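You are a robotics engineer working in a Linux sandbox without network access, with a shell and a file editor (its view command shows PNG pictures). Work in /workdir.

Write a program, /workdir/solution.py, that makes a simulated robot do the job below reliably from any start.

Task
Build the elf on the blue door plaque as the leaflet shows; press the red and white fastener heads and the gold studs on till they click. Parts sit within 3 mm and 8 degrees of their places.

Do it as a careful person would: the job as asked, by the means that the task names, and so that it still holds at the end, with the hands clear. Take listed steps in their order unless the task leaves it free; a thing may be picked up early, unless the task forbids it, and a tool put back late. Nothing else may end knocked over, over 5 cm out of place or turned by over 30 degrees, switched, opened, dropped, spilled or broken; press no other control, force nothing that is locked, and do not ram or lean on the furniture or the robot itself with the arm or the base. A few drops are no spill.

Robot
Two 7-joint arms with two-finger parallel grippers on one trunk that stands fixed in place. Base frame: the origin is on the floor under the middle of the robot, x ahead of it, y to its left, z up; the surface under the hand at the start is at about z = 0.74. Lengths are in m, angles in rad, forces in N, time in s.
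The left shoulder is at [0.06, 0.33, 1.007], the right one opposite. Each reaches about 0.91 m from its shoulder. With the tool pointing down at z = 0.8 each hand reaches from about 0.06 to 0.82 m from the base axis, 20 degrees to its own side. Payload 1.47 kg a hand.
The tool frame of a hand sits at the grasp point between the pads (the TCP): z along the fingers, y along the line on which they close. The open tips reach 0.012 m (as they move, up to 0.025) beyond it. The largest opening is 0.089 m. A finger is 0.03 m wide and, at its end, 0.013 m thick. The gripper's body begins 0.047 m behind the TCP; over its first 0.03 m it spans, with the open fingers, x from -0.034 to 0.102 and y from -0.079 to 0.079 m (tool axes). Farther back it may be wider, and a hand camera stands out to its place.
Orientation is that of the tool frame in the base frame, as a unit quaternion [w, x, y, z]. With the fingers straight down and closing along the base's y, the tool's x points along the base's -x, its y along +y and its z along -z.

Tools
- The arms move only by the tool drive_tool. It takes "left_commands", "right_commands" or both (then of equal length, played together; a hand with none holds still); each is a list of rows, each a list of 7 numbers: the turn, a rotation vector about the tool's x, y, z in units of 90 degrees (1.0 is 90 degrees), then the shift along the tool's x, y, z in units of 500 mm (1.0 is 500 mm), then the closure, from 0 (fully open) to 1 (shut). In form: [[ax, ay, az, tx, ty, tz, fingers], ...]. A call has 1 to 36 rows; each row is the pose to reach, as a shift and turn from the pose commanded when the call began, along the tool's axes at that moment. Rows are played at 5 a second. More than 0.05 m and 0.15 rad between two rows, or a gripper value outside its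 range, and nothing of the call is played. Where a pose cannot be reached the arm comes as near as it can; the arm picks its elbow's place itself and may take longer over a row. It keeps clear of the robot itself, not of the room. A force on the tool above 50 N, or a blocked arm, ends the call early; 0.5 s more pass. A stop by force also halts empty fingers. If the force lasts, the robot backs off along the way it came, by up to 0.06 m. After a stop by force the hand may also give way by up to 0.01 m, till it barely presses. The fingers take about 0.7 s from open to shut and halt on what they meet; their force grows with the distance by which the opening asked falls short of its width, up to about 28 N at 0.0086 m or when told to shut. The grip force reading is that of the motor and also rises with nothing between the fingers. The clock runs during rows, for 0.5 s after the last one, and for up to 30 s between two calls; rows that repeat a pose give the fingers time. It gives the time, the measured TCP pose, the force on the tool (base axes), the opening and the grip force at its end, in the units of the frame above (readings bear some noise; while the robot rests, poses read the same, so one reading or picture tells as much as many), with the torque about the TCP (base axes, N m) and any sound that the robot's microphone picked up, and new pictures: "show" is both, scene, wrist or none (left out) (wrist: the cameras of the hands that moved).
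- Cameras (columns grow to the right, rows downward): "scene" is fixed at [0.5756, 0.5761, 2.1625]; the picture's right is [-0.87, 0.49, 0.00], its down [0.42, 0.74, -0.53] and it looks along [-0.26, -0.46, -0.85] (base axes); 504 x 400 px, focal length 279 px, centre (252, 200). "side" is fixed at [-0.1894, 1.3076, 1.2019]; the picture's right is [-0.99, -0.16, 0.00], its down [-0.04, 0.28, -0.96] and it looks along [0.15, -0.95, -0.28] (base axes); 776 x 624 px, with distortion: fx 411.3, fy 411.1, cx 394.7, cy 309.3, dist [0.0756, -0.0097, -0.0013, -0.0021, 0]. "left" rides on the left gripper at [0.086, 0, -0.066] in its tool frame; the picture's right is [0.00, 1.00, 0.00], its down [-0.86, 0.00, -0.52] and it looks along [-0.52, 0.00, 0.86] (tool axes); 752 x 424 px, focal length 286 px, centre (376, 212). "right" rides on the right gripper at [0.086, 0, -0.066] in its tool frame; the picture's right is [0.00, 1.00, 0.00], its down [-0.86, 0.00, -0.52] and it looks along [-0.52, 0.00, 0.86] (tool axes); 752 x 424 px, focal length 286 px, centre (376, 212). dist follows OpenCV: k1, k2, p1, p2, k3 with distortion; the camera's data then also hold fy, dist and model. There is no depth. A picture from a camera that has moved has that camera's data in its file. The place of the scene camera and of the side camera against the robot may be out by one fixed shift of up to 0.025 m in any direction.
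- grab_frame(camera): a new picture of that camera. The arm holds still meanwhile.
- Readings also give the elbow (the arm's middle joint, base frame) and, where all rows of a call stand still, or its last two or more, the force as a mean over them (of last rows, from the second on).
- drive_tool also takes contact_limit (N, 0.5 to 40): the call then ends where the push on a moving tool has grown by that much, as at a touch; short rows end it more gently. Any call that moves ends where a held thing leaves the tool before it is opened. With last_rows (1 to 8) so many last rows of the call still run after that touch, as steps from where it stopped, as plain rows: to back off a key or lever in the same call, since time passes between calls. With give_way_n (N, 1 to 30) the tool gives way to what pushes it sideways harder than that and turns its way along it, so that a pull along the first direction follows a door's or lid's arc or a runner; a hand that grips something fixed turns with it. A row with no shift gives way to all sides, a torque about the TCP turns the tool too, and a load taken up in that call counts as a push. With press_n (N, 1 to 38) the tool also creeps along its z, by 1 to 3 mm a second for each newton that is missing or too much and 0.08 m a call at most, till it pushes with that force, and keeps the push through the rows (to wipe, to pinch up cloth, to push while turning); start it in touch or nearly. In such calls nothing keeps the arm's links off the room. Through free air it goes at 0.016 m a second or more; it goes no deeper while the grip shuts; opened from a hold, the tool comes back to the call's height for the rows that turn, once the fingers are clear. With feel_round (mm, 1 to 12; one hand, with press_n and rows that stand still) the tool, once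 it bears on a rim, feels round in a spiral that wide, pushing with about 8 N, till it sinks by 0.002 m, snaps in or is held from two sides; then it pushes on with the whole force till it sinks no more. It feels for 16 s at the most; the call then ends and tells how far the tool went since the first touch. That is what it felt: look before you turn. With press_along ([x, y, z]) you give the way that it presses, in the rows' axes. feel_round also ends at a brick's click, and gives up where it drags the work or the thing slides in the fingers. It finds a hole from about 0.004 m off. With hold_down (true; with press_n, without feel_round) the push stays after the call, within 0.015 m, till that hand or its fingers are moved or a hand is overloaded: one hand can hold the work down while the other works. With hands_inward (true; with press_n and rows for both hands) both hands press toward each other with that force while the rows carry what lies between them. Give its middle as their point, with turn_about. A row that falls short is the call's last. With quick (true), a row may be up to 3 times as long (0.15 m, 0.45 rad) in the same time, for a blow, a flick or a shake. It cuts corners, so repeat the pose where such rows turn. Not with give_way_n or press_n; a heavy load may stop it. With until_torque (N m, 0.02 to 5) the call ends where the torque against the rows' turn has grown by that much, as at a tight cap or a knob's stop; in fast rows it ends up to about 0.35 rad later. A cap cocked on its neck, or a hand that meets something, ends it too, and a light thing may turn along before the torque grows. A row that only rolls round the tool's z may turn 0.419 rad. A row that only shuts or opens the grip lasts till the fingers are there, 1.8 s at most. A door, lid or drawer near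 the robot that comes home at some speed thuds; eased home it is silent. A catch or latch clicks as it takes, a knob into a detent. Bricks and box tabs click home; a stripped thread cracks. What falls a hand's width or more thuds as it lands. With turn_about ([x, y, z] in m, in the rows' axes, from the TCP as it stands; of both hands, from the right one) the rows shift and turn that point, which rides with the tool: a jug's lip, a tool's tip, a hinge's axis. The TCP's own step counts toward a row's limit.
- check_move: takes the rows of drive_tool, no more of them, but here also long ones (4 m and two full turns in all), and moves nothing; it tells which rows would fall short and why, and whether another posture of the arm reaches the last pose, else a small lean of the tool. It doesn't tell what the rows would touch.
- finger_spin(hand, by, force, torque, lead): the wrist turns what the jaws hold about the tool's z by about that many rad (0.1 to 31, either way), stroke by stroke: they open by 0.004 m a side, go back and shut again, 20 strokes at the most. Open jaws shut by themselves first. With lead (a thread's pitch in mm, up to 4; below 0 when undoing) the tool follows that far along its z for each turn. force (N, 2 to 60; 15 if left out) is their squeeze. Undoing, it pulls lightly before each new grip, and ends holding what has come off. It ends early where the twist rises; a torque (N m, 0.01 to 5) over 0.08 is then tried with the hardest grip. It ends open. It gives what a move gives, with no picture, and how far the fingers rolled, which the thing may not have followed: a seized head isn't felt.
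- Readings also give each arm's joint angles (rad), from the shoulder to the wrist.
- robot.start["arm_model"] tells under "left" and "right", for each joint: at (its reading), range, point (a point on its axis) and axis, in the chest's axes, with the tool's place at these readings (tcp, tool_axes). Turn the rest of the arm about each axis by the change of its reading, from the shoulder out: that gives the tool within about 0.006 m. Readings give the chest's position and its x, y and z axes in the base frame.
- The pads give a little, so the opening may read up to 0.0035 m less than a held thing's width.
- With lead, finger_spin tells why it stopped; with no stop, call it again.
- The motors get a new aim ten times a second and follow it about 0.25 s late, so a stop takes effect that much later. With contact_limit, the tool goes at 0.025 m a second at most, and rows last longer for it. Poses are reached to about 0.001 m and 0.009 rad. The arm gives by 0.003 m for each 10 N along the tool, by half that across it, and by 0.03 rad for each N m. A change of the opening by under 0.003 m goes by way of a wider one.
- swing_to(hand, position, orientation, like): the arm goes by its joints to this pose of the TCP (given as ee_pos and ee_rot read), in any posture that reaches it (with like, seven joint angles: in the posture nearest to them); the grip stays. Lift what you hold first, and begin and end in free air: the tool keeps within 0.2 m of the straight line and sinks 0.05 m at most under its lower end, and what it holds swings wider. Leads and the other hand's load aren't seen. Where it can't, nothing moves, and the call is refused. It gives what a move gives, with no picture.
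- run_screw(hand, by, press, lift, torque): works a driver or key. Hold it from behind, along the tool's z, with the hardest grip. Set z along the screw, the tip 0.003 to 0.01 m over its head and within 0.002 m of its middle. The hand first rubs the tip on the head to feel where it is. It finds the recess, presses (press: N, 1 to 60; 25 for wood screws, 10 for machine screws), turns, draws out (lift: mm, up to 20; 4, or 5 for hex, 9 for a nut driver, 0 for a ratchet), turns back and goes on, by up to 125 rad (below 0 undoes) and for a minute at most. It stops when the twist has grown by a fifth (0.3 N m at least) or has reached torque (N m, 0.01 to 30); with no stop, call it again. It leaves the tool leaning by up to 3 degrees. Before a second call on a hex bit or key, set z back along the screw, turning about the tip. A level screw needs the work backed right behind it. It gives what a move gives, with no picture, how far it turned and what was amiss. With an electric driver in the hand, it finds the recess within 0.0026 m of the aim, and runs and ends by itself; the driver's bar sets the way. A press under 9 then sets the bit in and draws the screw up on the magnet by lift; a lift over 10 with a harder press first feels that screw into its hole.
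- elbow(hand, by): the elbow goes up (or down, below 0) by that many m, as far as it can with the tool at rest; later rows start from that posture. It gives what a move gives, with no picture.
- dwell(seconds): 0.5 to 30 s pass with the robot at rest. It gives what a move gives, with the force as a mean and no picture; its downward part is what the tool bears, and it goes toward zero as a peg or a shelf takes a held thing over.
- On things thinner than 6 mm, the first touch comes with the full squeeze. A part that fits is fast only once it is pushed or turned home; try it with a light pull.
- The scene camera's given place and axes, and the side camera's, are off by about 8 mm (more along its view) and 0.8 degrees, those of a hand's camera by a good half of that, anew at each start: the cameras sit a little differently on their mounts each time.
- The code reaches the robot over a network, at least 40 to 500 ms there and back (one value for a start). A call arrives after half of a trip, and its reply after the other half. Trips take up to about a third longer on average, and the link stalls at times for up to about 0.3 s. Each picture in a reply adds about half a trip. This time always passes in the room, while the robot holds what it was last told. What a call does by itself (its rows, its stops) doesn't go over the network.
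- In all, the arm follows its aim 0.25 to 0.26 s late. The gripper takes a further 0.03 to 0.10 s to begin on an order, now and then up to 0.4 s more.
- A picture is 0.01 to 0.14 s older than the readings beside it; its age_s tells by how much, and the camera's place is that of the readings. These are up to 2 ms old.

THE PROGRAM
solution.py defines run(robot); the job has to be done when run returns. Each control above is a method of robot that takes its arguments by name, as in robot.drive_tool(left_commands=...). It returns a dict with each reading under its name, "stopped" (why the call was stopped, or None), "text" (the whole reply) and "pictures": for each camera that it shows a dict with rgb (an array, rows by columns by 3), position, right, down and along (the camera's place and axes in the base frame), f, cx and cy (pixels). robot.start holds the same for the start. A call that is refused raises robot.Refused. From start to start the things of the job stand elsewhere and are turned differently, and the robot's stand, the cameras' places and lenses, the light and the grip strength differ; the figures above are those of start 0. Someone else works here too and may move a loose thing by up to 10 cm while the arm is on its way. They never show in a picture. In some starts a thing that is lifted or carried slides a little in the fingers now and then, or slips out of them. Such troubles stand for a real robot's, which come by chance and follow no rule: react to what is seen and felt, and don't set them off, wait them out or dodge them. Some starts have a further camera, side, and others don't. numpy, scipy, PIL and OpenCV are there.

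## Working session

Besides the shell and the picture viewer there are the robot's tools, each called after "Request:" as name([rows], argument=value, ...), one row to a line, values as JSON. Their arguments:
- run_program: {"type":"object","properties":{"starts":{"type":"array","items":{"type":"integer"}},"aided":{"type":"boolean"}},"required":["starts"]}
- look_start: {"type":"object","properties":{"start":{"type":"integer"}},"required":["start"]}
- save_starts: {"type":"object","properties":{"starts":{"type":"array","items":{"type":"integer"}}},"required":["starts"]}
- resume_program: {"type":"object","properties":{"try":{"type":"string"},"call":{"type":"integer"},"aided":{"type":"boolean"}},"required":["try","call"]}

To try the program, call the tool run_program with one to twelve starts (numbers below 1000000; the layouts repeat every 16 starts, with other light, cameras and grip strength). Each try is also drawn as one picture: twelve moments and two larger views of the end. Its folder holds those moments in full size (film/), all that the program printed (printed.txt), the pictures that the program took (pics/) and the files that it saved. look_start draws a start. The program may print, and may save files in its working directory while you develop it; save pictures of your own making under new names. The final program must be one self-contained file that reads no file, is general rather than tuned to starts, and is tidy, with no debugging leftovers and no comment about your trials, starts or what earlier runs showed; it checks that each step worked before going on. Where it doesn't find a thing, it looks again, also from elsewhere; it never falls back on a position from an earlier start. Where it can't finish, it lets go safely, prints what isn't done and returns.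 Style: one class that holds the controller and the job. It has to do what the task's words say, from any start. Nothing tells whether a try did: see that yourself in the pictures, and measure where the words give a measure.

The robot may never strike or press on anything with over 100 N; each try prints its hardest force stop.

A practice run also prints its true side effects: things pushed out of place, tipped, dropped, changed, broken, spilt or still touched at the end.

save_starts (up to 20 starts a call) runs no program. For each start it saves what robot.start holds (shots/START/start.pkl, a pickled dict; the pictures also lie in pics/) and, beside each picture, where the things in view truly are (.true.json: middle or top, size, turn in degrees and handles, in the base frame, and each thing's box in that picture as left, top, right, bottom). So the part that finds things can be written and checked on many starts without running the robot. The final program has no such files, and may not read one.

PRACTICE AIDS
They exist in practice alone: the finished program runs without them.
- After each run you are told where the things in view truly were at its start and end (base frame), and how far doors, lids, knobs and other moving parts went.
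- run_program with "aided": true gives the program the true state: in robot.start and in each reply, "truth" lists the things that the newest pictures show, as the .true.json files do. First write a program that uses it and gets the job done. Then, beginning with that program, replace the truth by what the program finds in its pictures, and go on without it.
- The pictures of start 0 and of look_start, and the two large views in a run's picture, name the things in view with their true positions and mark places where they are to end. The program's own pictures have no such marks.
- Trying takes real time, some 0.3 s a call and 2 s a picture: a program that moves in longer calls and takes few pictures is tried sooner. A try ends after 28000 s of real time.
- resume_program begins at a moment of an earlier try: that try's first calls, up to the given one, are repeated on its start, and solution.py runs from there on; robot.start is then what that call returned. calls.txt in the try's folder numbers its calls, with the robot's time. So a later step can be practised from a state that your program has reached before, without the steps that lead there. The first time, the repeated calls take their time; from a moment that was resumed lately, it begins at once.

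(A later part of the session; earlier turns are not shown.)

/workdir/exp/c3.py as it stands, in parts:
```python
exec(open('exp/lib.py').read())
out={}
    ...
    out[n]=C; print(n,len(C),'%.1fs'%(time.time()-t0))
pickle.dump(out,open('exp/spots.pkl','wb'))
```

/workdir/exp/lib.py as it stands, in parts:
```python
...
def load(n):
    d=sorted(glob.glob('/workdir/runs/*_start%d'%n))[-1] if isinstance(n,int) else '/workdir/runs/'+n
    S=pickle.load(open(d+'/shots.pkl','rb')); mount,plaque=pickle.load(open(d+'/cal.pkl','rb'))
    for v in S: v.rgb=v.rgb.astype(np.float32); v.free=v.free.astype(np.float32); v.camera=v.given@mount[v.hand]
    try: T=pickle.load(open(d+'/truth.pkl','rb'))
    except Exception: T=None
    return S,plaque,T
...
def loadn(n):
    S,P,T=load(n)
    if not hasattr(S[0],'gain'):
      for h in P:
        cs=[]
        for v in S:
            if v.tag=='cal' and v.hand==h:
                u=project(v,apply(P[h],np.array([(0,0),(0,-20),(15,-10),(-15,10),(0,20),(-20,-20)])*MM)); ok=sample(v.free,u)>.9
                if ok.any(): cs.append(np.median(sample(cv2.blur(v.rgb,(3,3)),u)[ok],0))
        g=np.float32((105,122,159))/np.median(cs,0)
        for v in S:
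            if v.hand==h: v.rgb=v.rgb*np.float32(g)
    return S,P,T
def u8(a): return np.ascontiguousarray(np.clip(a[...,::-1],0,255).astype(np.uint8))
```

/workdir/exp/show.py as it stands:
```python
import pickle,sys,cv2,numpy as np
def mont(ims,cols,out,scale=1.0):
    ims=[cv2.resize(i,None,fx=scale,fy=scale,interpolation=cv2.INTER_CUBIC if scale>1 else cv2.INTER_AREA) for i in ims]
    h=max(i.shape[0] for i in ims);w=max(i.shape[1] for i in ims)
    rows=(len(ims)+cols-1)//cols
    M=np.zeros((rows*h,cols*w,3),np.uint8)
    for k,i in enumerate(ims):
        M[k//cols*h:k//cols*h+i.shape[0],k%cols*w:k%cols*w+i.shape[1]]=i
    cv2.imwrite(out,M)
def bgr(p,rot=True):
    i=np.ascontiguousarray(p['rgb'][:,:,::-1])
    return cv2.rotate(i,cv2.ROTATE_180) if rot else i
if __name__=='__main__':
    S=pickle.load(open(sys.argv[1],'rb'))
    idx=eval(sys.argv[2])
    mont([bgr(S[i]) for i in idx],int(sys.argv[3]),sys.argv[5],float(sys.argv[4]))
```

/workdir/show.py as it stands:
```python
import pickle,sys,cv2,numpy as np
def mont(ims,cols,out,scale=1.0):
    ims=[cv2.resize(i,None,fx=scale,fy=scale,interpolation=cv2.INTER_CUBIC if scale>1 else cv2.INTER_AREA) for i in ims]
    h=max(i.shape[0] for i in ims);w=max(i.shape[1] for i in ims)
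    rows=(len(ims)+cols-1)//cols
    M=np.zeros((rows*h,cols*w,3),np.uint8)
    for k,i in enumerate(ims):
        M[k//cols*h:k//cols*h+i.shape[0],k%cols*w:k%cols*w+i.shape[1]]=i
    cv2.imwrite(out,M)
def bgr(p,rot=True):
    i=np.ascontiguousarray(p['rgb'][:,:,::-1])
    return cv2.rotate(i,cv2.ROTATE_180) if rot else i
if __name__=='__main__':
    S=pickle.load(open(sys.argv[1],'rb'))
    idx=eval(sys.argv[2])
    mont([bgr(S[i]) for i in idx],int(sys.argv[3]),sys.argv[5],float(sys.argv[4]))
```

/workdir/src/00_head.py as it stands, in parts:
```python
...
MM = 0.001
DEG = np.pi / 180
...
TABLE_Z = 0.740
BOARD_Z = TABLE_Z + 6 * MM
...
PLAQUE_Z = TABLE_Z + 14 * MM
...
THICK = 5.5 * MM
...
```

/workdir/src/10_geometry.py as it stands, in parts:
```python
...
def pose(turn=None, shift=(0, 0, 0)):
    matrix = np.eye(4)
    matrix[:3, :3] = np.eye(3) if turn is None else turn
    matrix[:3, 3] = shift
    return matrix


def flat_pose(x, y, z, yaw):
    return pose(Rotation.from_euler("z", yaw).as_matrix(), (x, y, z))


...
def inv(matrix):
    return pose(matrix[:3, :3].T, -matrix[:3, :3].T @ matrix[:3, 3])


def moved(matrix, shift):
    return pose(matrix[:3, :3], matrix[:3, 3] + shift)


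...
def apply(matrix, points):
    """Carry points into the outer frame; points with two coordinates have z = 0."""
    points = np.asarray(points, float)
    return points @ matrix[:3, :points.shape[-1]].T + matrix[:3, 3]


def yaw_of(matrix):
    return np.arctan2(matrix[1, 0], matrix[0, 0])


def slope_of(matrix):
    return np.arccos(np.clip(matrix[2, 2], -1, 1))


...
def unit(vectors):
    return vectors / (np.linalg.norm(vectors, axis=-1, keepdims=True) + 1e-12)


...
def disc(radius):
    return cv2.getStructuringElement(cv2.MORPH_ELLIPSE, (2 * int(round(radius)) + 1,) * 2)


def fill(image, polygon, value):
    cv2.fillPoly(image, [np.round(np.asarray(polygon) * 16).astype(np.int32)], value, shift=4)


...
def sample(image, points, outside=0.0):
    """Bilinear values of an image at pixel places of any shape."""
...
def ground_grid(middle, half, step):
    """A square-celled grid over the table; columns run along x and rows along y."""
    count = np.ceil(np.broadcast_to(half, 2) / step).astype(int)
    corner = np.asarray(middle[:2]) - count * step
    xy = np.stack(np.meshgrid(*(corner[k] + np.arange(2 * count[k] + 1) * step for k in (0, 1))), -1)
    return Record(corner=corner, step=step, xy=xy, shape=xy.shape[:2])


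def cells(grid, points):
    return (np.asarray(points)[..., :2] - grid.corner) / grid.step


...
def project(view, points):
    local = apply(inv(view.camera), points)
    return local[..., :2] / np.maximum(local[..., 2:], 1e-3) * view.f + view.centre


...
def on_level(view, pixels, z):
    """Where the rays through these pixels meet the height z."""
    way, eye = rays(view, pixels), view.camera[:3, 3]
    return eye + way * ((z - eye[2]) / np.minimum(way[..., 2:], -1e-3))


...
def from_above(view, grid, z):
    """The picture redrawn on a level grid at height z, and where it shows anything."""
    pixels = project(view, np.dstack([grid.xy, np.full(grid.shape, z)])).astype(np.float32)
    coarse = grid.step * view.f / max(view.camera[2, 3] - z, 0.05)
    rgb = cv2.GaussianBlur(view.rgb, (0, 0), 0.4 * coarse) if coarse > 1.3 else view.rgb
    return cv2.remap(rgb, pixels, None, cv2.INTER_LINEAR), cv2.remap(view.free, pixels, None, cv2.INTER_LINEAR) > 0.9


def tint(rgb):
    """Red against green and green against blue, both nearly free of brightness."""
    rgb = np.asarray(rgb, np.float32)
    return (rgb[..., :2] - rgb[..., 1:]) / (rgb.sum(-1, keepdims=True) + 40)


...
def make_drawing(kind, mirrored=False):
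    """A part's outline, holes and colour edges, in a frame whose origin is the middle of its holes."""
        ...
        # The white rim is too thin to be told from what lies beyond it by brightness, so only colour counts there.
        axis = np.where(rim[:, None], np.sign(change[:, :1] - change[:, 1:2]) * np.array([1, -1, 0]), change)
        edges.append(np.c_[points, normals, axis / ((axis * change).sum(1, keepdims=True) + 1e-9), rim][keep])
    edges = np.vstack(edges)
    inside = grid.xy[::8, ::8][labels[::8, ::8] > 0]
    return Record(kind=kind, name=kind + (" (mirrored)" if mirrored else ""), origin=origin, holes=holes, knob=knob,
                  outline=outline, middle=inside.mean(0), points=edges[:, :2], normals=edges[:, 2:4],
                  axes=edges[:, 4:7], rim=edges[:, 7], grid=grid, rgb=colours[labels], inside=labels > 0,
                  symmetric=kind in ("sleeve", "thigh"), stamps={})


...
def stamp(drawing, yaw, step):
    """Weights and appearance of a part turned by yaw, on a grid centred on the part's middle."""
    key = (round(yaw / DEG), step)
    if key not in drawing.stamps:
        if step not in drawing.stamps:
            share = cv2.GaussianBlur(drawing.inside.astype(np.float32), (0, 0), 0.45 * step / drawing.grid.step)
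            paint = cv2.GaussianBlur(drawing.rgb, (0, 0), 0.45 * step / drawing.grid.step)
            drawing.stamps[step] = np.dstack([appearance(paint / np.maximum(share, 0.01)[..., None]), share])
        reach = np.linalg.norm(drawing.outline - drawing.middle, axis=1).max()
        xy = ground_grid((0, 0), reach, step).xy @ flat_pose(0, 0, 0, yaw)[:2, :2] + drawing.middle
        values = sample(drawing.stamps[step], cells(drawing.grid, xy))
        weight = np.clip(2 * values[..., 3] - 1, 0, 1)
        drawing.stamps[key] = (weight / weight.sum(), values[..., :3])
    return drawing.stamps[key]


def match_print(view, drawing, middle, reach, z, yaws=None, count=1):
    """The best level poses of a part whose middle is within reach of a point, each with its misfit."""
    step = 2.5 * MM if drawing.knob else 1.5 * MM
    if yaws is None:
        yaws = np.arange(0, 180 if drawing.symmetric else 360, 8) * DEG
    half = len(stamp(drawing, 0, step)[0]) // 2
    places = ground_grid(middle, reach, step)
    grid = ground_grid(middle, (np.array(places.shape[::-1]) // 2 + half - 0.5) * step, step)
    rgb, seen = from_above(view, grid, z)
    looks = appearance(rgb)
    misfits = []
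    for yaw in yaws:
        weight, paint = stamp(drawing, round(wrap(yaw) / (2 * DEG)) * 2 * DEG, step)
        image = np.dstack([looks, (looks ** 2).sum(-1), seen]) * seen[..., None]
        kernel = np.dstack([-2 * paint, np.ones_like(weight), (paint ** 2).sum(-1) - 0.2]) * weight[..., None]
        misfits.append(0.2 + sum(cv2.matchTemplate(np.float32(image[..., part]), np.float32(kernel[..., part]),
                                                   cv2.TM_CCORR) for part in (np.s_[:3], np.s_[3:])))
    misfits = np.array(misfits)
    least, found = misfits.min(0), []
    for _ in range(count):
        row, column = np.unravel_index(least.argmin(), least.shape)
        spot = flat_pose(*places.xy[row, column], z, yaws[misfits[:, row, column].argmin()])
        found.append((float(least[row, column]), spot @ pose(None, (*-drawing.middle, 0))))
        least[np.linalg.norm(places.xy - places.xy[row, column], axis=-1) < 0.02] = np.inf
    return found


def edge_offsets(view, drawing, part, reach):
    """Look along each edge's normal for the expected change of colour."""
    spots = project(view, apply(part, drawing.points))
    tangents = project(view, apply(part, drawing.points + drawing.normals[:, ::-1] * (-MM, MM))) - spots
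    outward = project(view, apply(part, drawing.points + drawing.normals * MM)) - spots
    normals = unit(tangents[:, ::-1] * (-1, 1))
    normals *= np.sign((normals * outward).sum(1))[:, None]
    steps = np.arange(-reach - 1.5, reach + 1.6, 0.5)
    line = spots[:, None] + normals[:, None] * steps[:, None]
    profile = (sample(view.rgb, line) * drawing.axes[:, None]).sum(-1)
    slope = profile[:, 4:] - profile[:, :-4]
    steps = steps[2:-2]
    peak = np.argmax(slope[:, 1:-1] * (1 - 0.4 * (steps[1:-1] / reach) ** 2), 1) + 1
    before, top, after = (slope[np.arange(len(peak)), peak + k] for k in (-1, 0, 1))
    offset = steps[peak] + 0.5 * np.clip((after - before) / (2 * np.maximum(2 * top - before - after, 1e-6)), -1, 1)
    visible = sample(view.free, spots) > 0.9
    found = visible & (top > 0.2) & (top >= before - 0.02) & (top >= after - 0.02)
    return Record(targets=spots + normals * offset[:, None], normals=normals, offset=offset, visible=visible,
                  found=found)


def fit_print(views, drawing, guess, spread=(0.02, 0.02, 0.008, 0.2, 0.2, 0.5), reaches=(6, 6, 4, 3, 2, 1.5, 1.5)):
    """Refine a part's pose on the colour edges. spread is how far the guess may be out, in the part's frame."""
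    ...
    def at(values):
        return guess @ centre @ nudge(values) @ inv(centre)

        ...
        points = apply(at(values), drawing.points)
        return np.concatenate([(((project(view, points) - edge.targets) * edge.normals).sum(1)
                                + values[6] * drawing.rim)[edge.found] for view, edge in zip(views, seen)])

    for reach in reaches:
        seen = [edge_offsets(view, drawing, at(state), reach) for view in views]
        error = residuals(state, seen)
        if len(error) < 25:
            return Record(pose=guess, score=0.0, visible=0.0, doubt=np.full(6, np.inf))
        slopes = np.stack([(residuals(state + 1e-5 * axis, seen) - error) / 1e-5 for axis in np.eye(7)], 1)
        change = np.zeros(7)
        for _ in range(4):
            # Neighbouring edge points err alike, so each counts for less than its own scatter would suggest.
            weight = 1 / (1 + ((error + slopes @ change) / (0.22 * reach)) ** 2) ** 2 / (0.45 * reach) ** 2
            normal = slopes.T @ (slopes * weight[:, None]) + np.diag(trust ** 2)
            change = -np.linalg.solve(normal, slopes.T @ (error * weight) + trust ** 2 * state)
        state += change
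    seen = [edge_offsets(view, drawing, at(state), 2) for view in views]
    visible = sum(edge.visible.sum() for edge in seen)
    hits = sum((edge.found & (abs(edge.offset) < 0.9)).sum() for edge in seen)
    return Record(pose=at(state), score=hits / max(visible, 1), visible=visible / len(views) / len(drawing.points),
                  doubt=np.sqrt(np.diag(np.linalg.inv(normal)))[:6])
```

View /workdir/v/a.png

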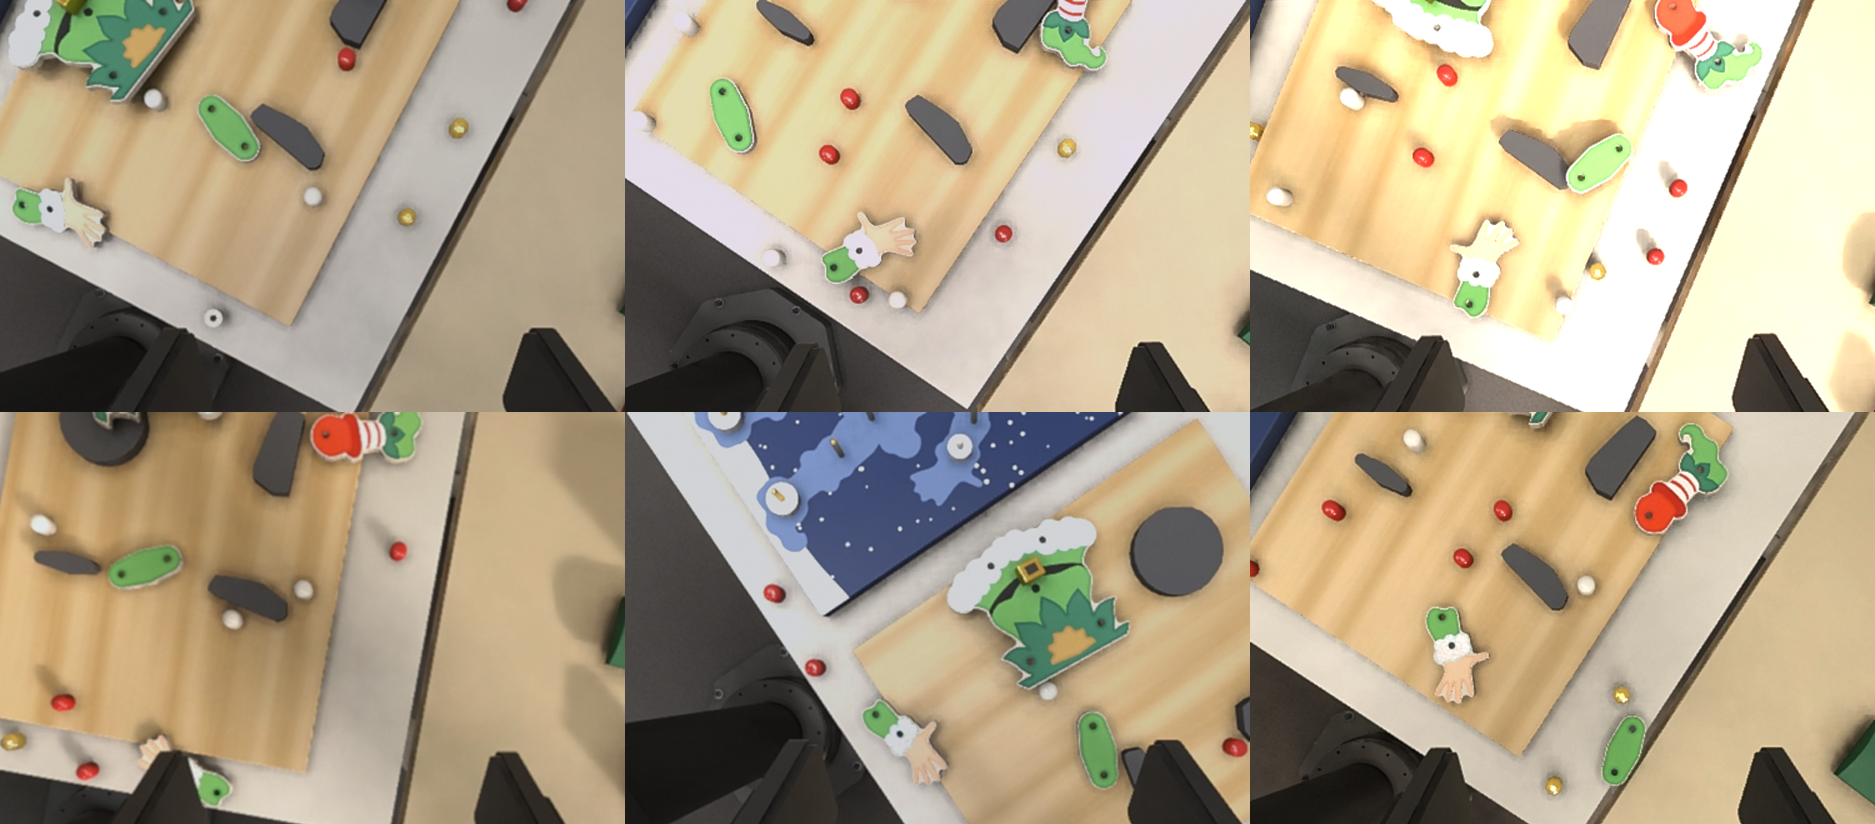

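```bash
cd /workdir && cat > exp/c4.py <<'E'
exec(open('exp/lib.py').read())
out=pickle.load(open('exp/spots.pkl','rb')); ims=[]
for n,C in out.items():
    C=sorted(C,key=lambda c:-c.score); K=[]
    for c in C:
        if all(np.linalg.norm(c.place-k.place)>0.009 for k in K): K.append(c)
    for c in (K+[None]*22)[:22]:
        im=np.zeros((76,64,3),np.uint8)
        if c: im[:64]=cv2.resize(c.patch,(64,64),interpolation=cv2.INTER_CUBIC); cv2.putText(im,'%d %.2f'%(n,c.score),(0,74),0,.38,(0,255,255))
        ims.append(im)
mont(ims,22,'v/a.png')
E
./py exp/c4.py && ls -la v/a.png
```

```text
-rw-r--r-- 1 agent agent 2227566 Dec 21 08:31 v/a.png
```

View /workdir/v/a.png

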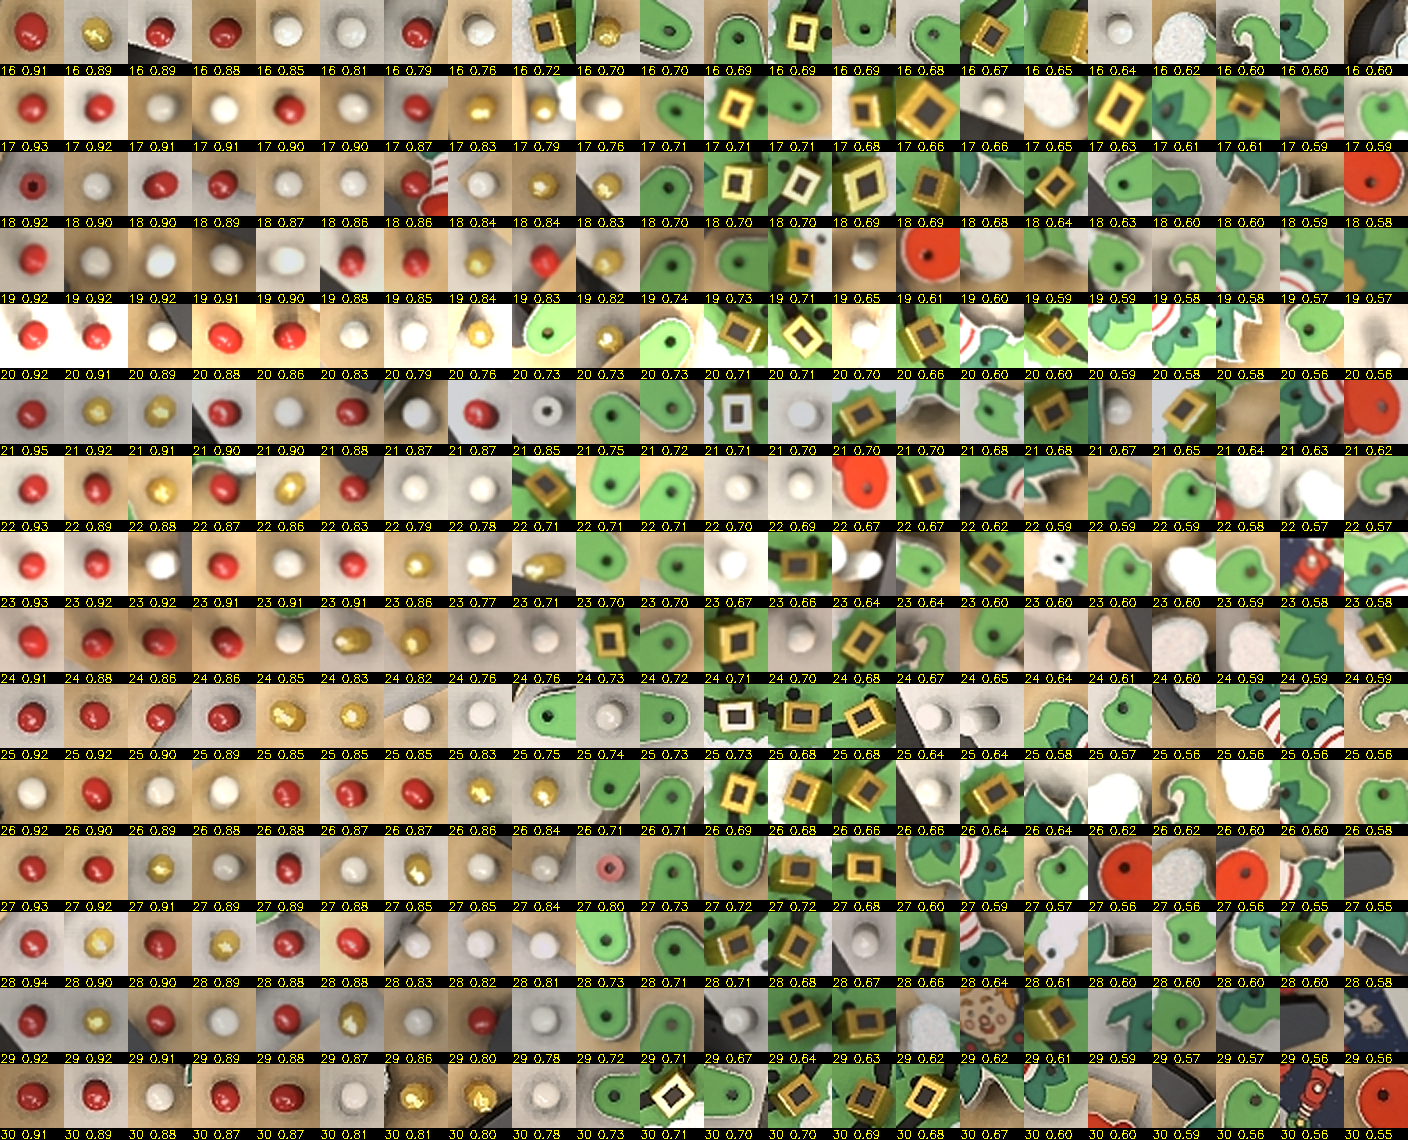

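```bash
cd /workdir && ./py - <<'E'
import json,glob
for n in (0,1,2,3,6,12,15):
    seen={}
    for f in glob.glob('shots/%d/pics/*.true.json'%n)+glob.glob('shots/%d/*.true.json'%n):
        d=json.load(open(f)); d=d if isinstance(d,list) else d.get('things',d)
        for t in d:
            if not any(k in t['name'] for k in('elf','fastener','stud')): seen[t['name'],tuple(t.get('centre',t.get('middle',())))]=(t['size'],t['yaw'])
    print(n,[(k[0][:11],k[1],v) for k,v in seen.items()])
E
cat > exp/c5.py <<'E'
exec(open('exp/lib.py').read())
ims=[]
for n in eval(sys.argv[1]):
    S,P,T=loadn(n); p=P['right'][:3,3]
    g=ground_grid(p+[0.08,0,0],(0.34,0.66),2*MM); A=[]
    for v in S:
        if v.tag in('survey','cal'):
            rgb,seen=from_above(v,g,BOARD_Z); seen&=unit(np.dstack([g.xy,np.full(g.shape,BOARD_Z)])-v.camera[:3,3])[...,2]<-0.6
            A.append(np.where(seen[...,None],rgb,np.nan))
    import warnings; warnings.simplefilter('ignore')
    M=np.nan_to_num(np.nanmedian(np.array(A),0)); t=tint(M)
    f=lambda a: np.ascontiguousarray(a.transpose(1,0,2)[::-1,::-1])
    ims+=[f(u8(M)),f(cv2.applyColorMap(np.uint8(np.clip(t[...,1]/0.16*255,0,255)),cv2.COLORMAP_JET))]
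mont(ims,2,'v/a.png')
E
./py exp/c5.py "20,24,28,17"
```

```text
0 [('door plaque', (0.552, 0.025, 0.756), ([0.25, 0.33, 0.033], -90.0))]
1 [('door plaque', (0.602, 0.075, 0.756), ([0.25, 0.33, 0.033], -90.0))]
2 [('door plaque', (0.656, 0.02, 0.756), ([0.25, 0.33, 0.033], -91.0))]
3 [('door plaque', (0.609, -0.074, 0.756), ([0.25, 0.33, 0.033], -89.0))]
6 [('door plaque', (0.59, 0.04, 0.756), ([0.25, 0.33, 0.033], 88.0))]
12 [('door plaque', (0.689, 0.131, 0.756), ([0.25, 0.33, 0.033], -88.0))]
15 [('door plaque', (0.724, 0.115, 0.756), ([0.25, 0.33, 0.033], 92.0))]
```

View /workdir/v/a.png

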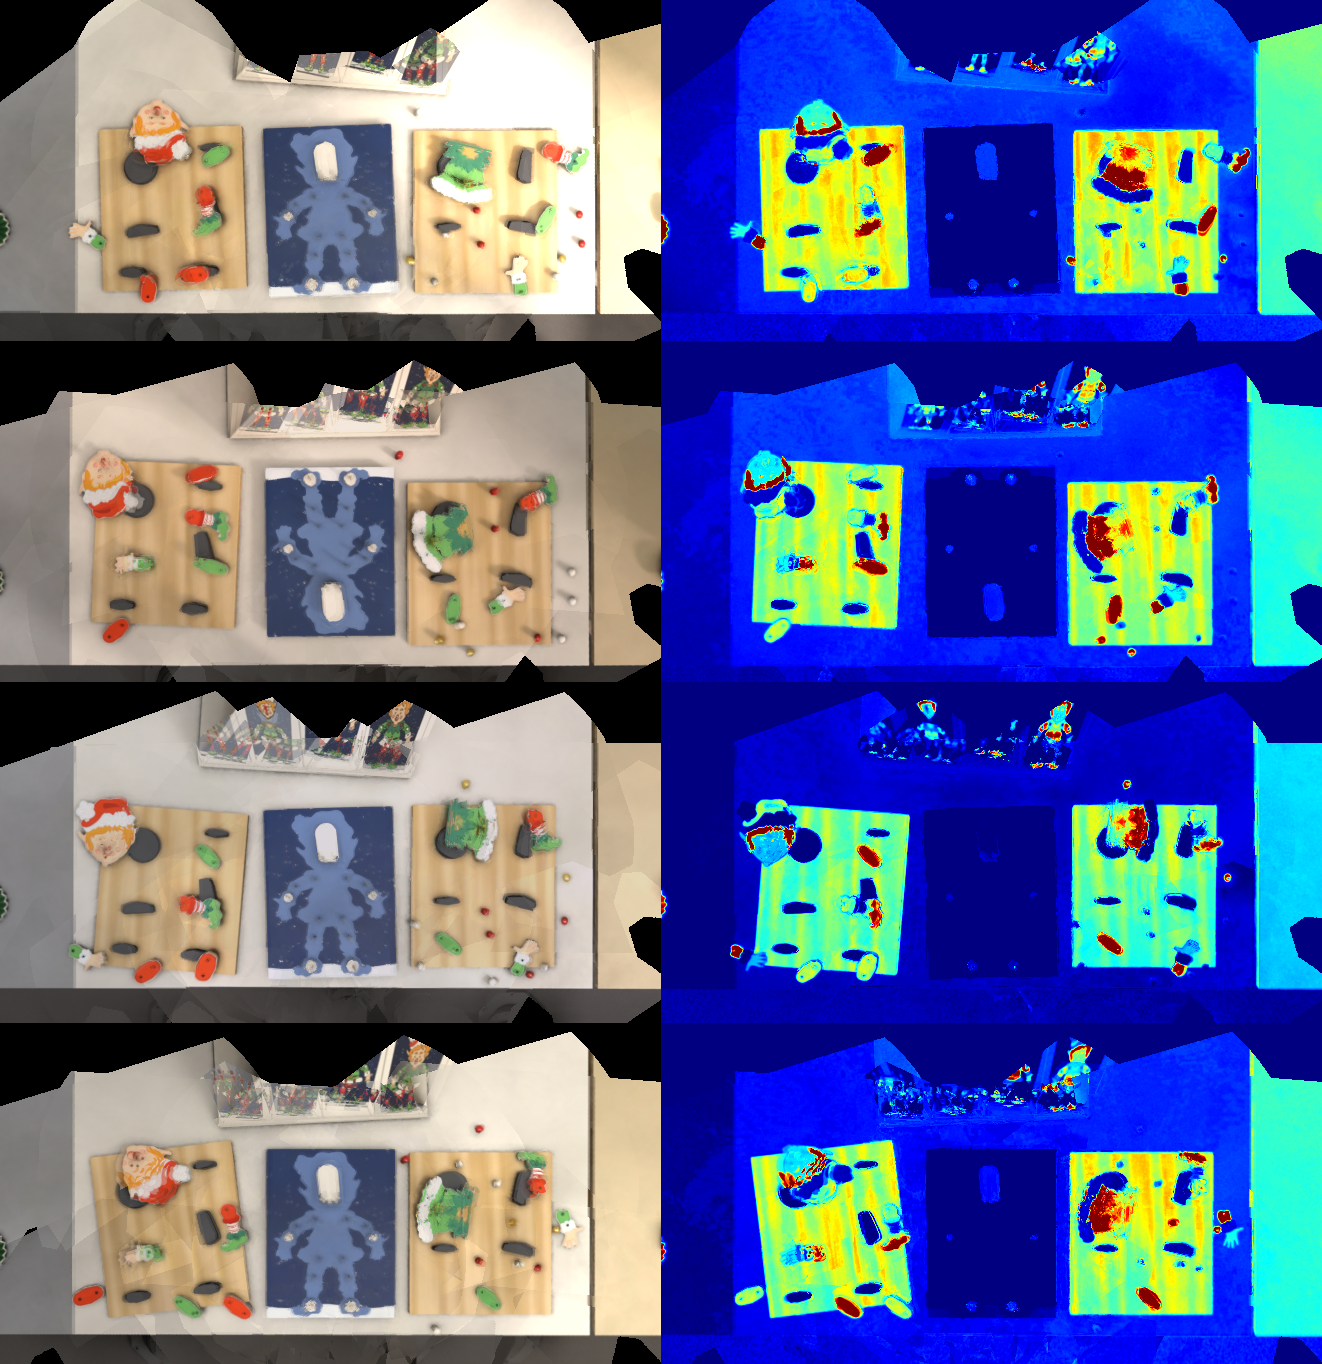

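```bash
cd /workdir && cat > src/17_table.py <<'E'


# ---------------------------------------------------------------- what lies on the table

DRAWINGS = [make_drawing(kind, mirrored) for kind, mirrored in (
    ("head", False), ("tunic", False), ("boot", False), ("boot", True), ("hand", False), ("hand", True),
    ("thigh", False), ("sleeve", False))]


def place_of(thing):
    return apply(thing.pose, thing.shape.middle)


def covers(thing, point, margin=0.0):
    """Whether a point lies over or under a thing, seen from above."""
    outline = apply(thing.pose, thing.shape.outline)[:, :2] / MM
    return cv2.pointPolygonTest(np.float32(outline), tuple(map(float, point[:2] / MM)), True) > -margin / MM


def sees(view, point, steepness=0.5):
    return sample(view.free, project(view, point)) > 0.9 and unit(point - view.camera[:3, 3])[2] < -steepness


def find_parts(views, wanted, middle, half, known):
    """Flat parts in a stretch of the table, other than the known ones. wanted lists a drawing for each."""
    found = []
    for drawing in DRAWINGS:
        count = sum(shape is drawing for shape in wanted)
        hits = sorted((hit + (view,) for view in views for hit in match_print(
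            view, drawing, middle, half, PLAQUE_Z + 2 * MM, count=4, without=known + found)),
            key=lambda hit: hit[0]) if count else []
        fits = []
        for misfit, guess, view in hits[:6 + 4 * count]:
            if misfit > 0.17 or any(covers(fit, apply(guess, drawing.middle)) for fit in fits if fit.score > 0.8):
                continue
            fit = fit_print([view], drawing, guess)
            others = [other for other in views if sees(other, apply(fit.pose, drawing.middle))]
            if fit.score > 0.4 and others:
                fit = fit_print(others, drawing, fit.pose)
                if fit.score > 0.55 and TABLE_Z < place_of(fit)[2] < TABLE_Z + 0.05:
                    fits.append(fit)
        for fit in sorted(fits, key=lambda fit: -fit.score):
            if count and not any(covers(other, place_of(fit)) for other in found):
                found.append(fit)
                count -= 1
    return found


def mosaic(views, grid, z):
    """The median of the pictures on a level grid; NaN where none looks down on it."""
    layers = []
    for view in views:
        rgb, seen = from_above(view, grid, z)
        seen &= np.linalg.norm(grid.xy - view.camera[:2, 3], axis=-1) < 1.3 * (view.camera[2, 3] - z)
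        layers.append(np.where(seen[..., None], rgb, np.nan))
    layers = np.sort(layers, 0)
    count = (~np.isnan(layers)).sum(0, keepdims=True)
    return np.take_along_axis(layers, count // 2, 0)[0]


def patches(mask, grid, least):
    """The outlines of a mask's patches that are at least this many square metres large."""
    contours = cv2.findContours(mask.astype(np.uint8), cv2.RETR_EXTERNAL, cv2.CHAIN_APPROX_SIMPLE)[0]
    return [contour[:, 0] * grid.step + grid.corner for contour in contours
            if cv2.contourArea(contour) * grid.step ** 2 > least]


def find_boards(views, plaque):
    """The corners of the wooden boards beside the plaque."""
    boards = []
    for side in (-1, 1):
        grid = ground_grid(plaque[:3, 3] + (0, side * 0.31, 0), (0.24, 0.2), 1.5 * MM)
        yellow = np.nan_to_num(tint(mosaic(views, grid, BOARD_Z))[..., 1])
        wood = np.median(yellow[yellow > 0.05]) if (yellow > 0.05).any() else 1.0
        mask = cv2.morphologyEx(np.uint8(abs(yellow - wood) < 0.42 * wood), cv2.MORPH_OPEN, disc(3))
        points = grid.xy[mask > 0]
        # Each side lies where the count of wooden cells falls off most sharply.
        best = (0,)
        for yaw in np.arange(-20, 20, 0.25) * DEG:
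            axes = flat_pose(0, 0, 0, yaw)[:2, :2]
            sharpness, limits = 0, []
            for along in ((points - grid.xy.mean((0, 1))) @ axes).T:
                counts = np.histogram(along, 400, (-0.3, 0.3))[0]
                rise = np.convolve(counts, (1, 1, 1, -1, -1, -1), "same")
                first = rise[:180].argmax()
                last = first + 150 + rise[first + 150:first + 240].argmin()
                sharpness += rise[first] - rise[last]
                limits.append(np.array([first, last]) * 1.5 * MM - 0.3)
            if sharpness > best[0]:
                best = (sharpness, np.array([(limits[0][i], limits[1][j]) for i, j in ((0, 0), (0, 1), (1, 1), (1, 0))])
                        @ axes.T + grid.xy.mean((0, 1)))
        boards += best[1:]
    return boards


def find_leaflet(views, plaque):
    """The two ends of the leaflet's foot, from the lower edge of its blue pictures."""
    grid = ground_grid(plaque[:3, 3] + (0.3, 0, 0), (0.12, 0.35), 2 * MM)
    rgb = np.nan_to_num(mosaic(views, grid, TABLE_Z + 0.02))
    blue = cv2.morphologyEx(np.uint8(tint(rgb)[..., 1] < -0.03), cv2.MORPH_OPEN, disc(1))
    points = grid.xy[blue > 0]
    if len(points) < 100:
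        return plaque[:2, 3] + np.array([(0.21, -0.3), (0.21, 0.3)])
    frames = [flat_pose(0, 0, 0, yaw)[:2, :2] for yaw in np.arange(-12, 12.1, 0.5) * DEG]
    axes = min(frames, key=lambda axes: np.diff(np.percentile(points @ axes[:, 0], (0.5, 15))))
    ahead, aside = (points @ axes).T
    front = np.percentile(ahead, 0.5)
    aside = aside[ahead < front + 0.02]
    return np.array([(front - 0.012, aside.min() - 0.04), (front - 0.012, aside.max() + 0.04)]) @ axes.T
E
python3 - <<'E'
s=open('/workdir/src/10_geometry.py').read()
s=s.replace('''def match_print(view, drawing, middle, reach, z, yaws=None, count=1):
    """The best level poses of a part whose middle is within reach of a point, each with its misfit."""
    step = 2.5 * MM if drawing.knob else 1.5 * MM
    if yaws is None:
        yaws = np.arange(0, 180 if drawing.symmetric else 360, 8) * DEG
''','''def match_print(view, drawing, middle, reach, z, count=1, without=()):
    """The best level poses of a part whose middle is within reach of a point, each with its misfit."""
    step = 4 * MM if drawing.knob else 2 * MM
    yaws = np.arange(0, 180 if drawing.symmetric else 360, 10) * DEG
''')
s=s.replace('''    rgb, seen = from_above(view, grid, z)
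    looks''','''    rgb, seen = from_above(view, grid, z)
    seen = seen.astype(np.uint8)
    for thing in without:
        fill(seen, cells(grid, on_level(view, project(view, apply(thing.pose, thing.shape.outline)), z)), 0)
    looks''')
s=s.replace("return Record(pose=guess, score=0.0,","return Record(shape=drawing, pose=guess, score=0.0,")
s=s.replace("""    return Record(pose=at(state), score=hits / max(visible, 1), visible=visible / len(views) / len(drawing.points),
                  doubt=""","""    return Record(shape=drawing, pose=at(state), score=hits / max(visible, 1),
                  visible=visible / len(views) / len(drawing.points), doubt=""")
open('/workdir/src/10_geometry.py','w').write(s)
E
cat > exp/c6.py <<'E'
exec(open('exp/lib.py').read())
R={}
for n in eval(sys.argv[1]):
    S,P,T=loadn(n); p=P['right'][:3,3]; t0=time.time()
    V=[v for v in S if v.tag=='survey']; F=[]
    want=DRAWINGS+DRAWINGS[-2:]
    F=find_parts(V,want,p+[.03,0,0],(.28,.64),[])
    t1=time.time(); V=[v for v in S if v.tag in('survey','cal')]; B=find_boards(V,P['right']); L=find_leaflet(V,P['right']); t2=time.time()
    s=''
    for f in F:
        c=place_of(f); t=min((t for t in T if f.shape.kind in t['name']),key=lambda t:np.linalg.norm(t['centre']-c))
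        low=apply(f.pose,f.shape.outline)[:,2].min()-THICK
        s+=' %s%s %.2f d%.0f z%+.1f s%.0f/%d|'%(f.shape.kind[:2],'m' if 'mirr' in f.shape.name else '',f.score,np.linalg.norm((t['centre']-c)[:2])*1e3,(low-t['foot_top_z'][0])*1e3,slope_of(f.pose)/DEG,t['tilt'])
    print(n,len(F),'%.0f+%.0fs'%(t1-t0,t2-t1),s)
    print('    boards',[np.round(np.linalg.norm(np.diff(b[:3],axis=0),axis=1)*1e3) for b in B],'leaflet',np.round((L-p[:2])*1e3).ravel())
    R[n]=([(f.shape.name,f.pose) for f in F],B,L)
pickle.dump(R,open('exp/found%d.pkl'%min(R),'wb'))
E
T=280 ./py exp/c6.py "16,17,18"
```

```text
16 9 106+2s  he 0.98 d6 z+2.2 s9/8| tu 0.83 d2 z+0.6 s0/0| bo 0.91 d9 z+0.3 s0/0| bom 0.95 d8 z-1.4 s10/10| ha 0.97 d1 z-1.7 s2/0| ham 0.92 d1 z-1.0 s9/9| th 0.99 d1 z-1.4 s2/0| sl 0.99 d4 z+5.2 s2/0| sl 0.62 d5 z+3.2 s1/0|
    boards [array([288., 326.]), array([288., 326.])] leaflet [ 262. -271.  269.  -79.]
17 9 98+1s  he 0.95 d6 z+0.9 s7/7| tu 0.92 d2 z+1.3 s7/6| bo 0.91 d7 z+3.3 s10/10| bom 0.95 d9 z-1.7 s0/0| ha 0.90 d2 z+0.5 s0/0| ham 0.92 d2 z-1.2 s0/0| th 0.99 d1 z-0.5 s0/0| sl 1.00 d1 z-1.3 s3/0| sl 1.00 d1 z+1.0 s0/0|
    boards [array([287., 326.]), array([285., 324.])] leaflet [ 213. -205.  257.   47.]
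```

```bash
cd /workdir && python3 - <<'E'
s=open('/workdir/src/17_table.py').read()
a=s.index('def find_parts'); b=s.index('def mosaic')
s=s[:a]+'''def fit_in_space(views, first, fit):
    """Carry a fit from one picture over to all that see the part; its depth is sought along the line of sight."""
    views = [view for view in views if view is first or sees(view, place_of(fit))]
    sight = place_of(fit) - first.camera[:3, 3]
    slid = [moved(fit.pose, sight * (z - place_of(fit)[2]) / sight[2]) for z in TABLE_Z + np.arange(4, 32, 3) * MM]
    hits = [sum(edge_offsets(view, fit.shape, part, 2).found.sum() for view in views) for part in slid]
    return fit_print(views, fit.shape, slid[np.argmax(hits)] if len(views) > 1 else fit.pose)


def paint_spots(view):
    """Where the picture shows patches of the parts' red or green: place and area of each."""
    colour = tint(view.rgb)[..., 0]
    spots = []
    for mask in (colour > 0.2, colour < -0.07):
        mask = cv2.morphologyEx(np.uint8(mask & (view.free > 0)), cv2.MORPH_OPEN, disc(1))
        _, _, boxes, middles = cv2.connectedComponentsWithStats(mask)
        places = on_level(view, middles[1:], PLAQUE_Z)
        depths = apply(inv(view.camera), places)[:, 2]
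        areas = boxes[1:, 4] * (depths / view.f) ** 2 * depths / (view.camera[2, 3] - PLAQUE_Z)
        spots += [(place, area) for place, area in zip(places, areas) if 260 * MM ** 2 < area < 0.012]
    return spots


def find_parts(views, wanted, middle, half, known):
    """Flat parts in a stretch of the table, other than the known ones. wanted lists a drawing for each."""
    spots = [(np.linalg.norm(place - view.camera[:3, 3]), place, area, view) for view in views
             for place, area in paint_spots(view) if (abs(place - middle)[:2] < half).all() and sees(view, place)]
    fits = []
    for _, place, area, view in sorted(spots, key=lambda spot: spot[0]):
        taken = known + [fit for fit in fits if fit.score > 0.85]
        if any(covers(thing, place, 4 * MM) for thing in taken):
            continue
        left = [drawing for drawing in DRAWINGS if sum(shape is drawing for shape in wanted)
                > sum(fit.shape is drawing and fit.score > 0.85 for fit in fits) and area < 1.3 * drawing.area]
        matches = [match_print(view, drawing, place, drawing.reach * 0.75, PLAQUE_Z, taken) for drawing in left]
        tries = [fit_print([view], match.shape, match.pose) for match in matches if match.misfit < 0.15]
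        tries = [fit for fit in tries if fit.score > 0.55 and fit.visible > 0.6]
        if tries:
            fits.append(fit_in_space(views, view, max(tries, key=lambda fit: fit.score)))
    found = []
    for fit in sorted(fits, key=lambda fit: -fit.score):
        spare = sum(shape is fit.shape for shape in wanted) > sum(other.shape is fit.shape for other in found)
        if spare and fit.score > 0.6 and not any(covers(other, place_of(fit)) for other in found):
            found.append(fit)
    return found


'''+s[b:]
open('/workdir/src/17_table.py','w').write(s)
s=open('/workdir/src/10_geometry.py').read()
s=s.replace('''def match_print(view, drawing, middle, reach, z, count=1, without=()):
    """The best level poses of a part whose middle is within reach of a point, each with its misfit."""''','''def match_print(view, drawing, middle, reach, z, without=()):
    """The best level pose of a part whose middle is within reach of a point, with its misfit."""''')
a=s.index('    misfits = np.array(misfits)'); b=s.index('def edge_offsets')
s=s[:a]+'''    turn, row, column = np.unravel_index(np.argmin(misfits), np.shape(misfits))
    found = flat_pose(*places.xy[row, column], z, yaws[turn]) @ pose(None, (*-drawing.middle, 0))
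    return Record(shape=drawing, pose=found, misfit=np.min(misfits))


'''+s[b:]
s=s.replace('''        reach = np.linalg.norm(drawing.outline - drawing.middle, axis=1).max()
        xy = ground_grid((0, 0), reach, step)''','''        xy = ground_grid((0, 0), drawing.reach, step)''')
s=s.replace('''symmetric=kind in ("sleeve", "thigh"), stamps={})''','''area=len(inside) * MM ** 2, reach=np.linalg.norm(outline - inside.mean(0), axis=1).max(),
                  symmetric=kind in ("sleeve", "thigh"), stamps={})''')
open('/workdir/src/10_geometry.py','w').write(s)
s=open('/workdir/exp/lib.py').read()
s=s.replace("            if v.hand==h: v.rgb=v.rgb*np.float32(g)\n","            if v.hand==h:\n                v.rgb=v.rgb*np.float32(g); d=(P['left'][:3,3]+P['right'][:3,3])/2; d[2]=PLAQUE_Z; d=d-P[h][:3,3]; v.camera=moved(v.camera,d); v.tool=moved(v.tool,d)\n")
s=s.replace("    return S,P,T\ndef u8","      d=(P['left'][:3,3]+P['right'][:3,3])/2; P={h:flat_pose(d[0],d[1],PLAQUE_Z,yaw_of(P[h])) for h in P}\n    return S,P,T\ndef u8")
open('/workdir/exp/lib.py','w').write(s)
E
T=500 ./py exp/c6.py "range(16,24)" > v/o1.txt & T=500 ./py exp/c6.py "range(24,31)" > v/o2.txt; wait; cat v/o1.txt v/o2.txt
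```

```text
16 9 7+2s  th 0.99 d1 z-0.3 s2/0| sl 0.99 d3 z+3.7 s3/0| he 0.98 d6 z+3.2 s9/8| ha 0.98 d1 z-3.1 s2/0| bom 0.95 d8 z-0.3 s10/10| sl 0.93 d1 z+0.1 s0/0| ham 0.91 d1 z+0.0 s9/9| bo 0.91 d8 z-1.1 s0/0| tu 0.83 d2 z-0.8 s0/0|
    boards [array([288., 324.]), array([288., 326.])] leaflet [ 258. -271.  276.  -22.]
17 9 4+2s  sl 1.00 d1 z-0.9 s3/0| sl 1.00 d1 z-0.4 s0/0| th 1.00 d0 z-0.2 s0/0| he 0.95 d5 z+1.3 s7/7| bom 0.95 d8 z-1.2 s0/0| tu 0.92 d2 z-0.1 s7/6| ham 0.92 d1 z-0.8 s0/0| bo 0.91 d8 z+1.9 s10/10| ha 0.90 d1 z-1.0 s0/0|
    boards [array([288., 324.]), array([288., 324.])] leaflet [ 214. -205.  254.   50.]
18 9 4+2s  th 1.00 d1 z-0.3 s1/0| bom 0.99 d8 z+0.9 s6/7| sl 0.99 d1 z-0.7 s8/8| sl 0.99 d1 z-0.7 s1/0| bo 0.97 d8 z-0.5 s0/0| ha 0.95 d1 z-1.0 s7/6| he 0.94 d5 z-0.6 s0/0| ham 0.93 d1 z-0.9 s2/0| tu 0.92 d1 z-0.4 s0/0|
    boards [array([287., 324.]), array([287., 324.])] leaflet [ 238. -261.  262.  -13.]
19 9 9+2s  th 0.99 d0 z+1.2 s8/9| th 0.99 d1 z-0.4 s1/0| bom 0.97 d8 z+2.4 s9/10| ham 0.92 d1 z-1.1 s9/9| sl 0.88 d2 z+1.0 s11/13| he 0.86 d5 z+2.7 s8/8| tu 0.76 d1 z+2.9 s9/9| bo 0.65 d9 z-0.1 s8/8| sl 0.60 d1 z-0.5 s2/0|
    boards [array([286., 325.]), array([290., 324.])] leaflet [ 210. -300.  210.  300.]
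20 9 5+2s  th 0.96 d1 z-1.6 s3/0| bom 0.95 d8 z-1.1 s1/0| ham 0.95 d1 z-1.3 s6/5| sl 0.93 d1 z+1.5 s11/13| bo 0.90 d8 z+0.1 s5/5| he 0.90 d6 z+1.3 s8/8| tu 0.86 d1 z-0.8 s0/0| sl 0.86 d1 z+0.9 s23/23| ha 0.81 d1 z-1.9 s2/0|
    boards [array([288., 326.]), array([288., 325.])] leaflet [ 229. -248.  255.    1.]
21 10 11+2s  th 0.99 d2 z-0.2 s14/14| sl 0.94 d1 z-0.5 s13/13| he 0.94 d5 z+5.2 s9/9| th 0.94 d1 z-0.3 s1/0| bom 0.94 d8 z-0.4 s0/0| ham 0.90 d1 z-1.2 s1/0| bo 0.74 d9 z+2.0 s12/13| sl 0.73 d0 z-0.4 s0/0| ha 0.73 d1 z+2.3 s15/14| tu 0.67 d0 z+0.6 s7/7|
    boards [array([287., 324.]), array([288., 322.])] leaflet [ 231. -354.  243. -156.]
22 10 27+2s  tu 0.80 d0 z+2.0 s9/9| ha 0.79 d2 z-1.2 s1/0| sl 0.75 d1 z-0.8 s1/0| th 0.73 d1 z-0.4 s3/0| bo 0.73 d9 z+0.1 s15/14| th 0.69 d1 z+0.2 s18/19| bom 0.68 d7 z-0.8 s1/0| he 0.67 d4 z+2.2 s7/7| ham 0.61 d1 z+2.8 s8/9| sl 0.61 d1 z-1.0 s2/0|
    boards [array([288., 324.]), array([288., 324.])] leaflet [ 287. -230.  310.   12.]
23 10 7+2s  sl 0.98 d0 z+0.1 s0/0| th 0.97 d0 z+0.0 s10/11| th 0.97 d0 z-0.6 s0/0| sl 0.96 d1 z-0.4 s1/0| bo 0.95 d8 z-0.6 s0/0| tu 0.93 d2 z-0.2 s9/9| ha 0.92 d0 z-1.0 s11/11| he 0.92 d5 z+1.7 s9/9| ham 0.92 d1 z-0.7 s1/0| bom 0.92 d8 z+0.3 s13/13|
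    boards [array([286., 324.]), array([288., 325.])] leaflet [ 228. -351.  267.  -90.]
24 10 16+2s  sl 1.00 d1 z+1.4 s15/16| th 1.00 d1 z+1.1 s8/8| bom 0.94 d8 z-1.3 s1/0| ham 0.92 d1 z-1.0 s1/0| he 0.85 d6 z+1.4 s10/10| sl 0.84 d0 z-0.2 s2/0| th 0.74 d1 z+0.1 s15/16| tu 0.72 d1 z+1.6 s7/7| bo 0.71 d8 z+0.3 s11/10| ha 0.69 d2 z-1.5 s2/0|
    boards [array([288., 325.]), array([290., 327.])] leaflet [ 212. -229.  265.   21.]
25 9 11+1s  th 1.00 d1 z+0.6 s10/12| sl 0.99 d1 z-0.1 s1/0| bo 0.98 d9 z-0.3 s0/0| ha 0.93 d2 z-0.9 s1/0| tu 0.88 d1 z-0.5 s0/0| bom 0.85 d8 z-1.5 s1/0| he 0.67 d6 z+3.7 s7/7| ham 0.63 d1 z-1.4 s2/0| sl 0.61 d3 z+1.6 s6/8|
    boards [array([288., 324.]), array([287., 326.])] leaflet [ 238. -198.  286.   38.]
26 10 10+2s  sl 1.00 d0 z-1.6 s0/0| bom 0.96 d8 z+3.8 s12/12| sl 0.90 d1 z-0.8 s1/0| he 0.89 d6 z+2.5 s9/8| ham 0.86 d1 z+6.2 s18/19| th 0.83 d1 z+0.7 s11/10| th 0.78 d1 z+0.6 s11/10| ha 0.74 d1 z-1.4 s3/0| bo 0.73 d7 z-0.9 s1/0| tu 0.64 d2 z-1.0 s1/0|
    boards [array([288., 326.]), array([288., 326.])] leaflet [ 214. -247.  268.    3.]
27 10 5+2s  th 1.00 d1 z-0.5 s7/10| th 1.00 d1 z+2.6 s16/18| sl 1.00 d0 z-0.5 s0/0| tu 0.95 d1 z-0.7 s0/0| ha 0.95 d1 z+1.3 s10/10| bom 0.94 d9 z-1.4 s1/0| sl 0.93 d1 z+0.5 s2/0| bo 0.92 d8 z+0.5 s10/10| he 0.86 d6 z+2.8 s8/9| ham 0.84 d1 z-0.4 s0/0|
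    boards [array([286., 324.]), array([288., 325.])] leaflet [ 234. -216.  288.   39.]
28 9 6+2s  sl 1.00 d1 z-0.5 s1/0| th 1.00 d0 z-2.3 s14/17| bom 0.99 d9 z-0.3 s0/0| he 0.98 d6 z+0.2 s7/7| ham 0.94 d2 z-1.1 s9/7| ha 0.88 d1 z-0.4 s1/0| bo 0.85 d8 z+0.2 s10/10| tu 0.78 d1 z+2.1 s7/7| sl 0.77 d1 z-1.4 s6/0|
    boards [array([288., 324.]), array([288., 324.])] leaflet [ 212. -172.  261.   58.]
29 9 8+2s  bo 0.99 d8 z-0.8 s6/5| ham 0.98 d1 z-3.7 s8/0| sl 0.97 d1 z+1.0 s9/10| bom 0.97 d8 z+0.5 s16/17| he 0.96 d5 z+4.6 s9/9| th 0.92 d1 z-0.5 s1/0| ha 0.72 d1 z-3.0 s2/0| sl 0.65 d1 z-1.4 s8/0| tu 0.61 d2 z-0.7 s8/8|
    boards [array([287., 324.]), array([286., 322.])] leaflet [ 191. -242.  243.   12.]
30 9 7+2s  sl 0.98 d1 z-1.0 s2/0| sl 0.92 d0 z-0.7 s0/0| th 0.91 d1 z-1.1 s2/0| ha 0.90 d2 z-1.4 s1/0| he 0.90 d5 z+1.2 s9/9| bom 0.89 d8 z+1.4 s12/12| bo 0.88 d8 z-1.3 s6/6| ham 0.81 d1 z-1.5 s1/0| tu 0.79 d2 z+1.5 s7/7|
    boards [array([286., 326.]), array([287., 324.])] leaflet [ 221. -245.  253.   14.]
```

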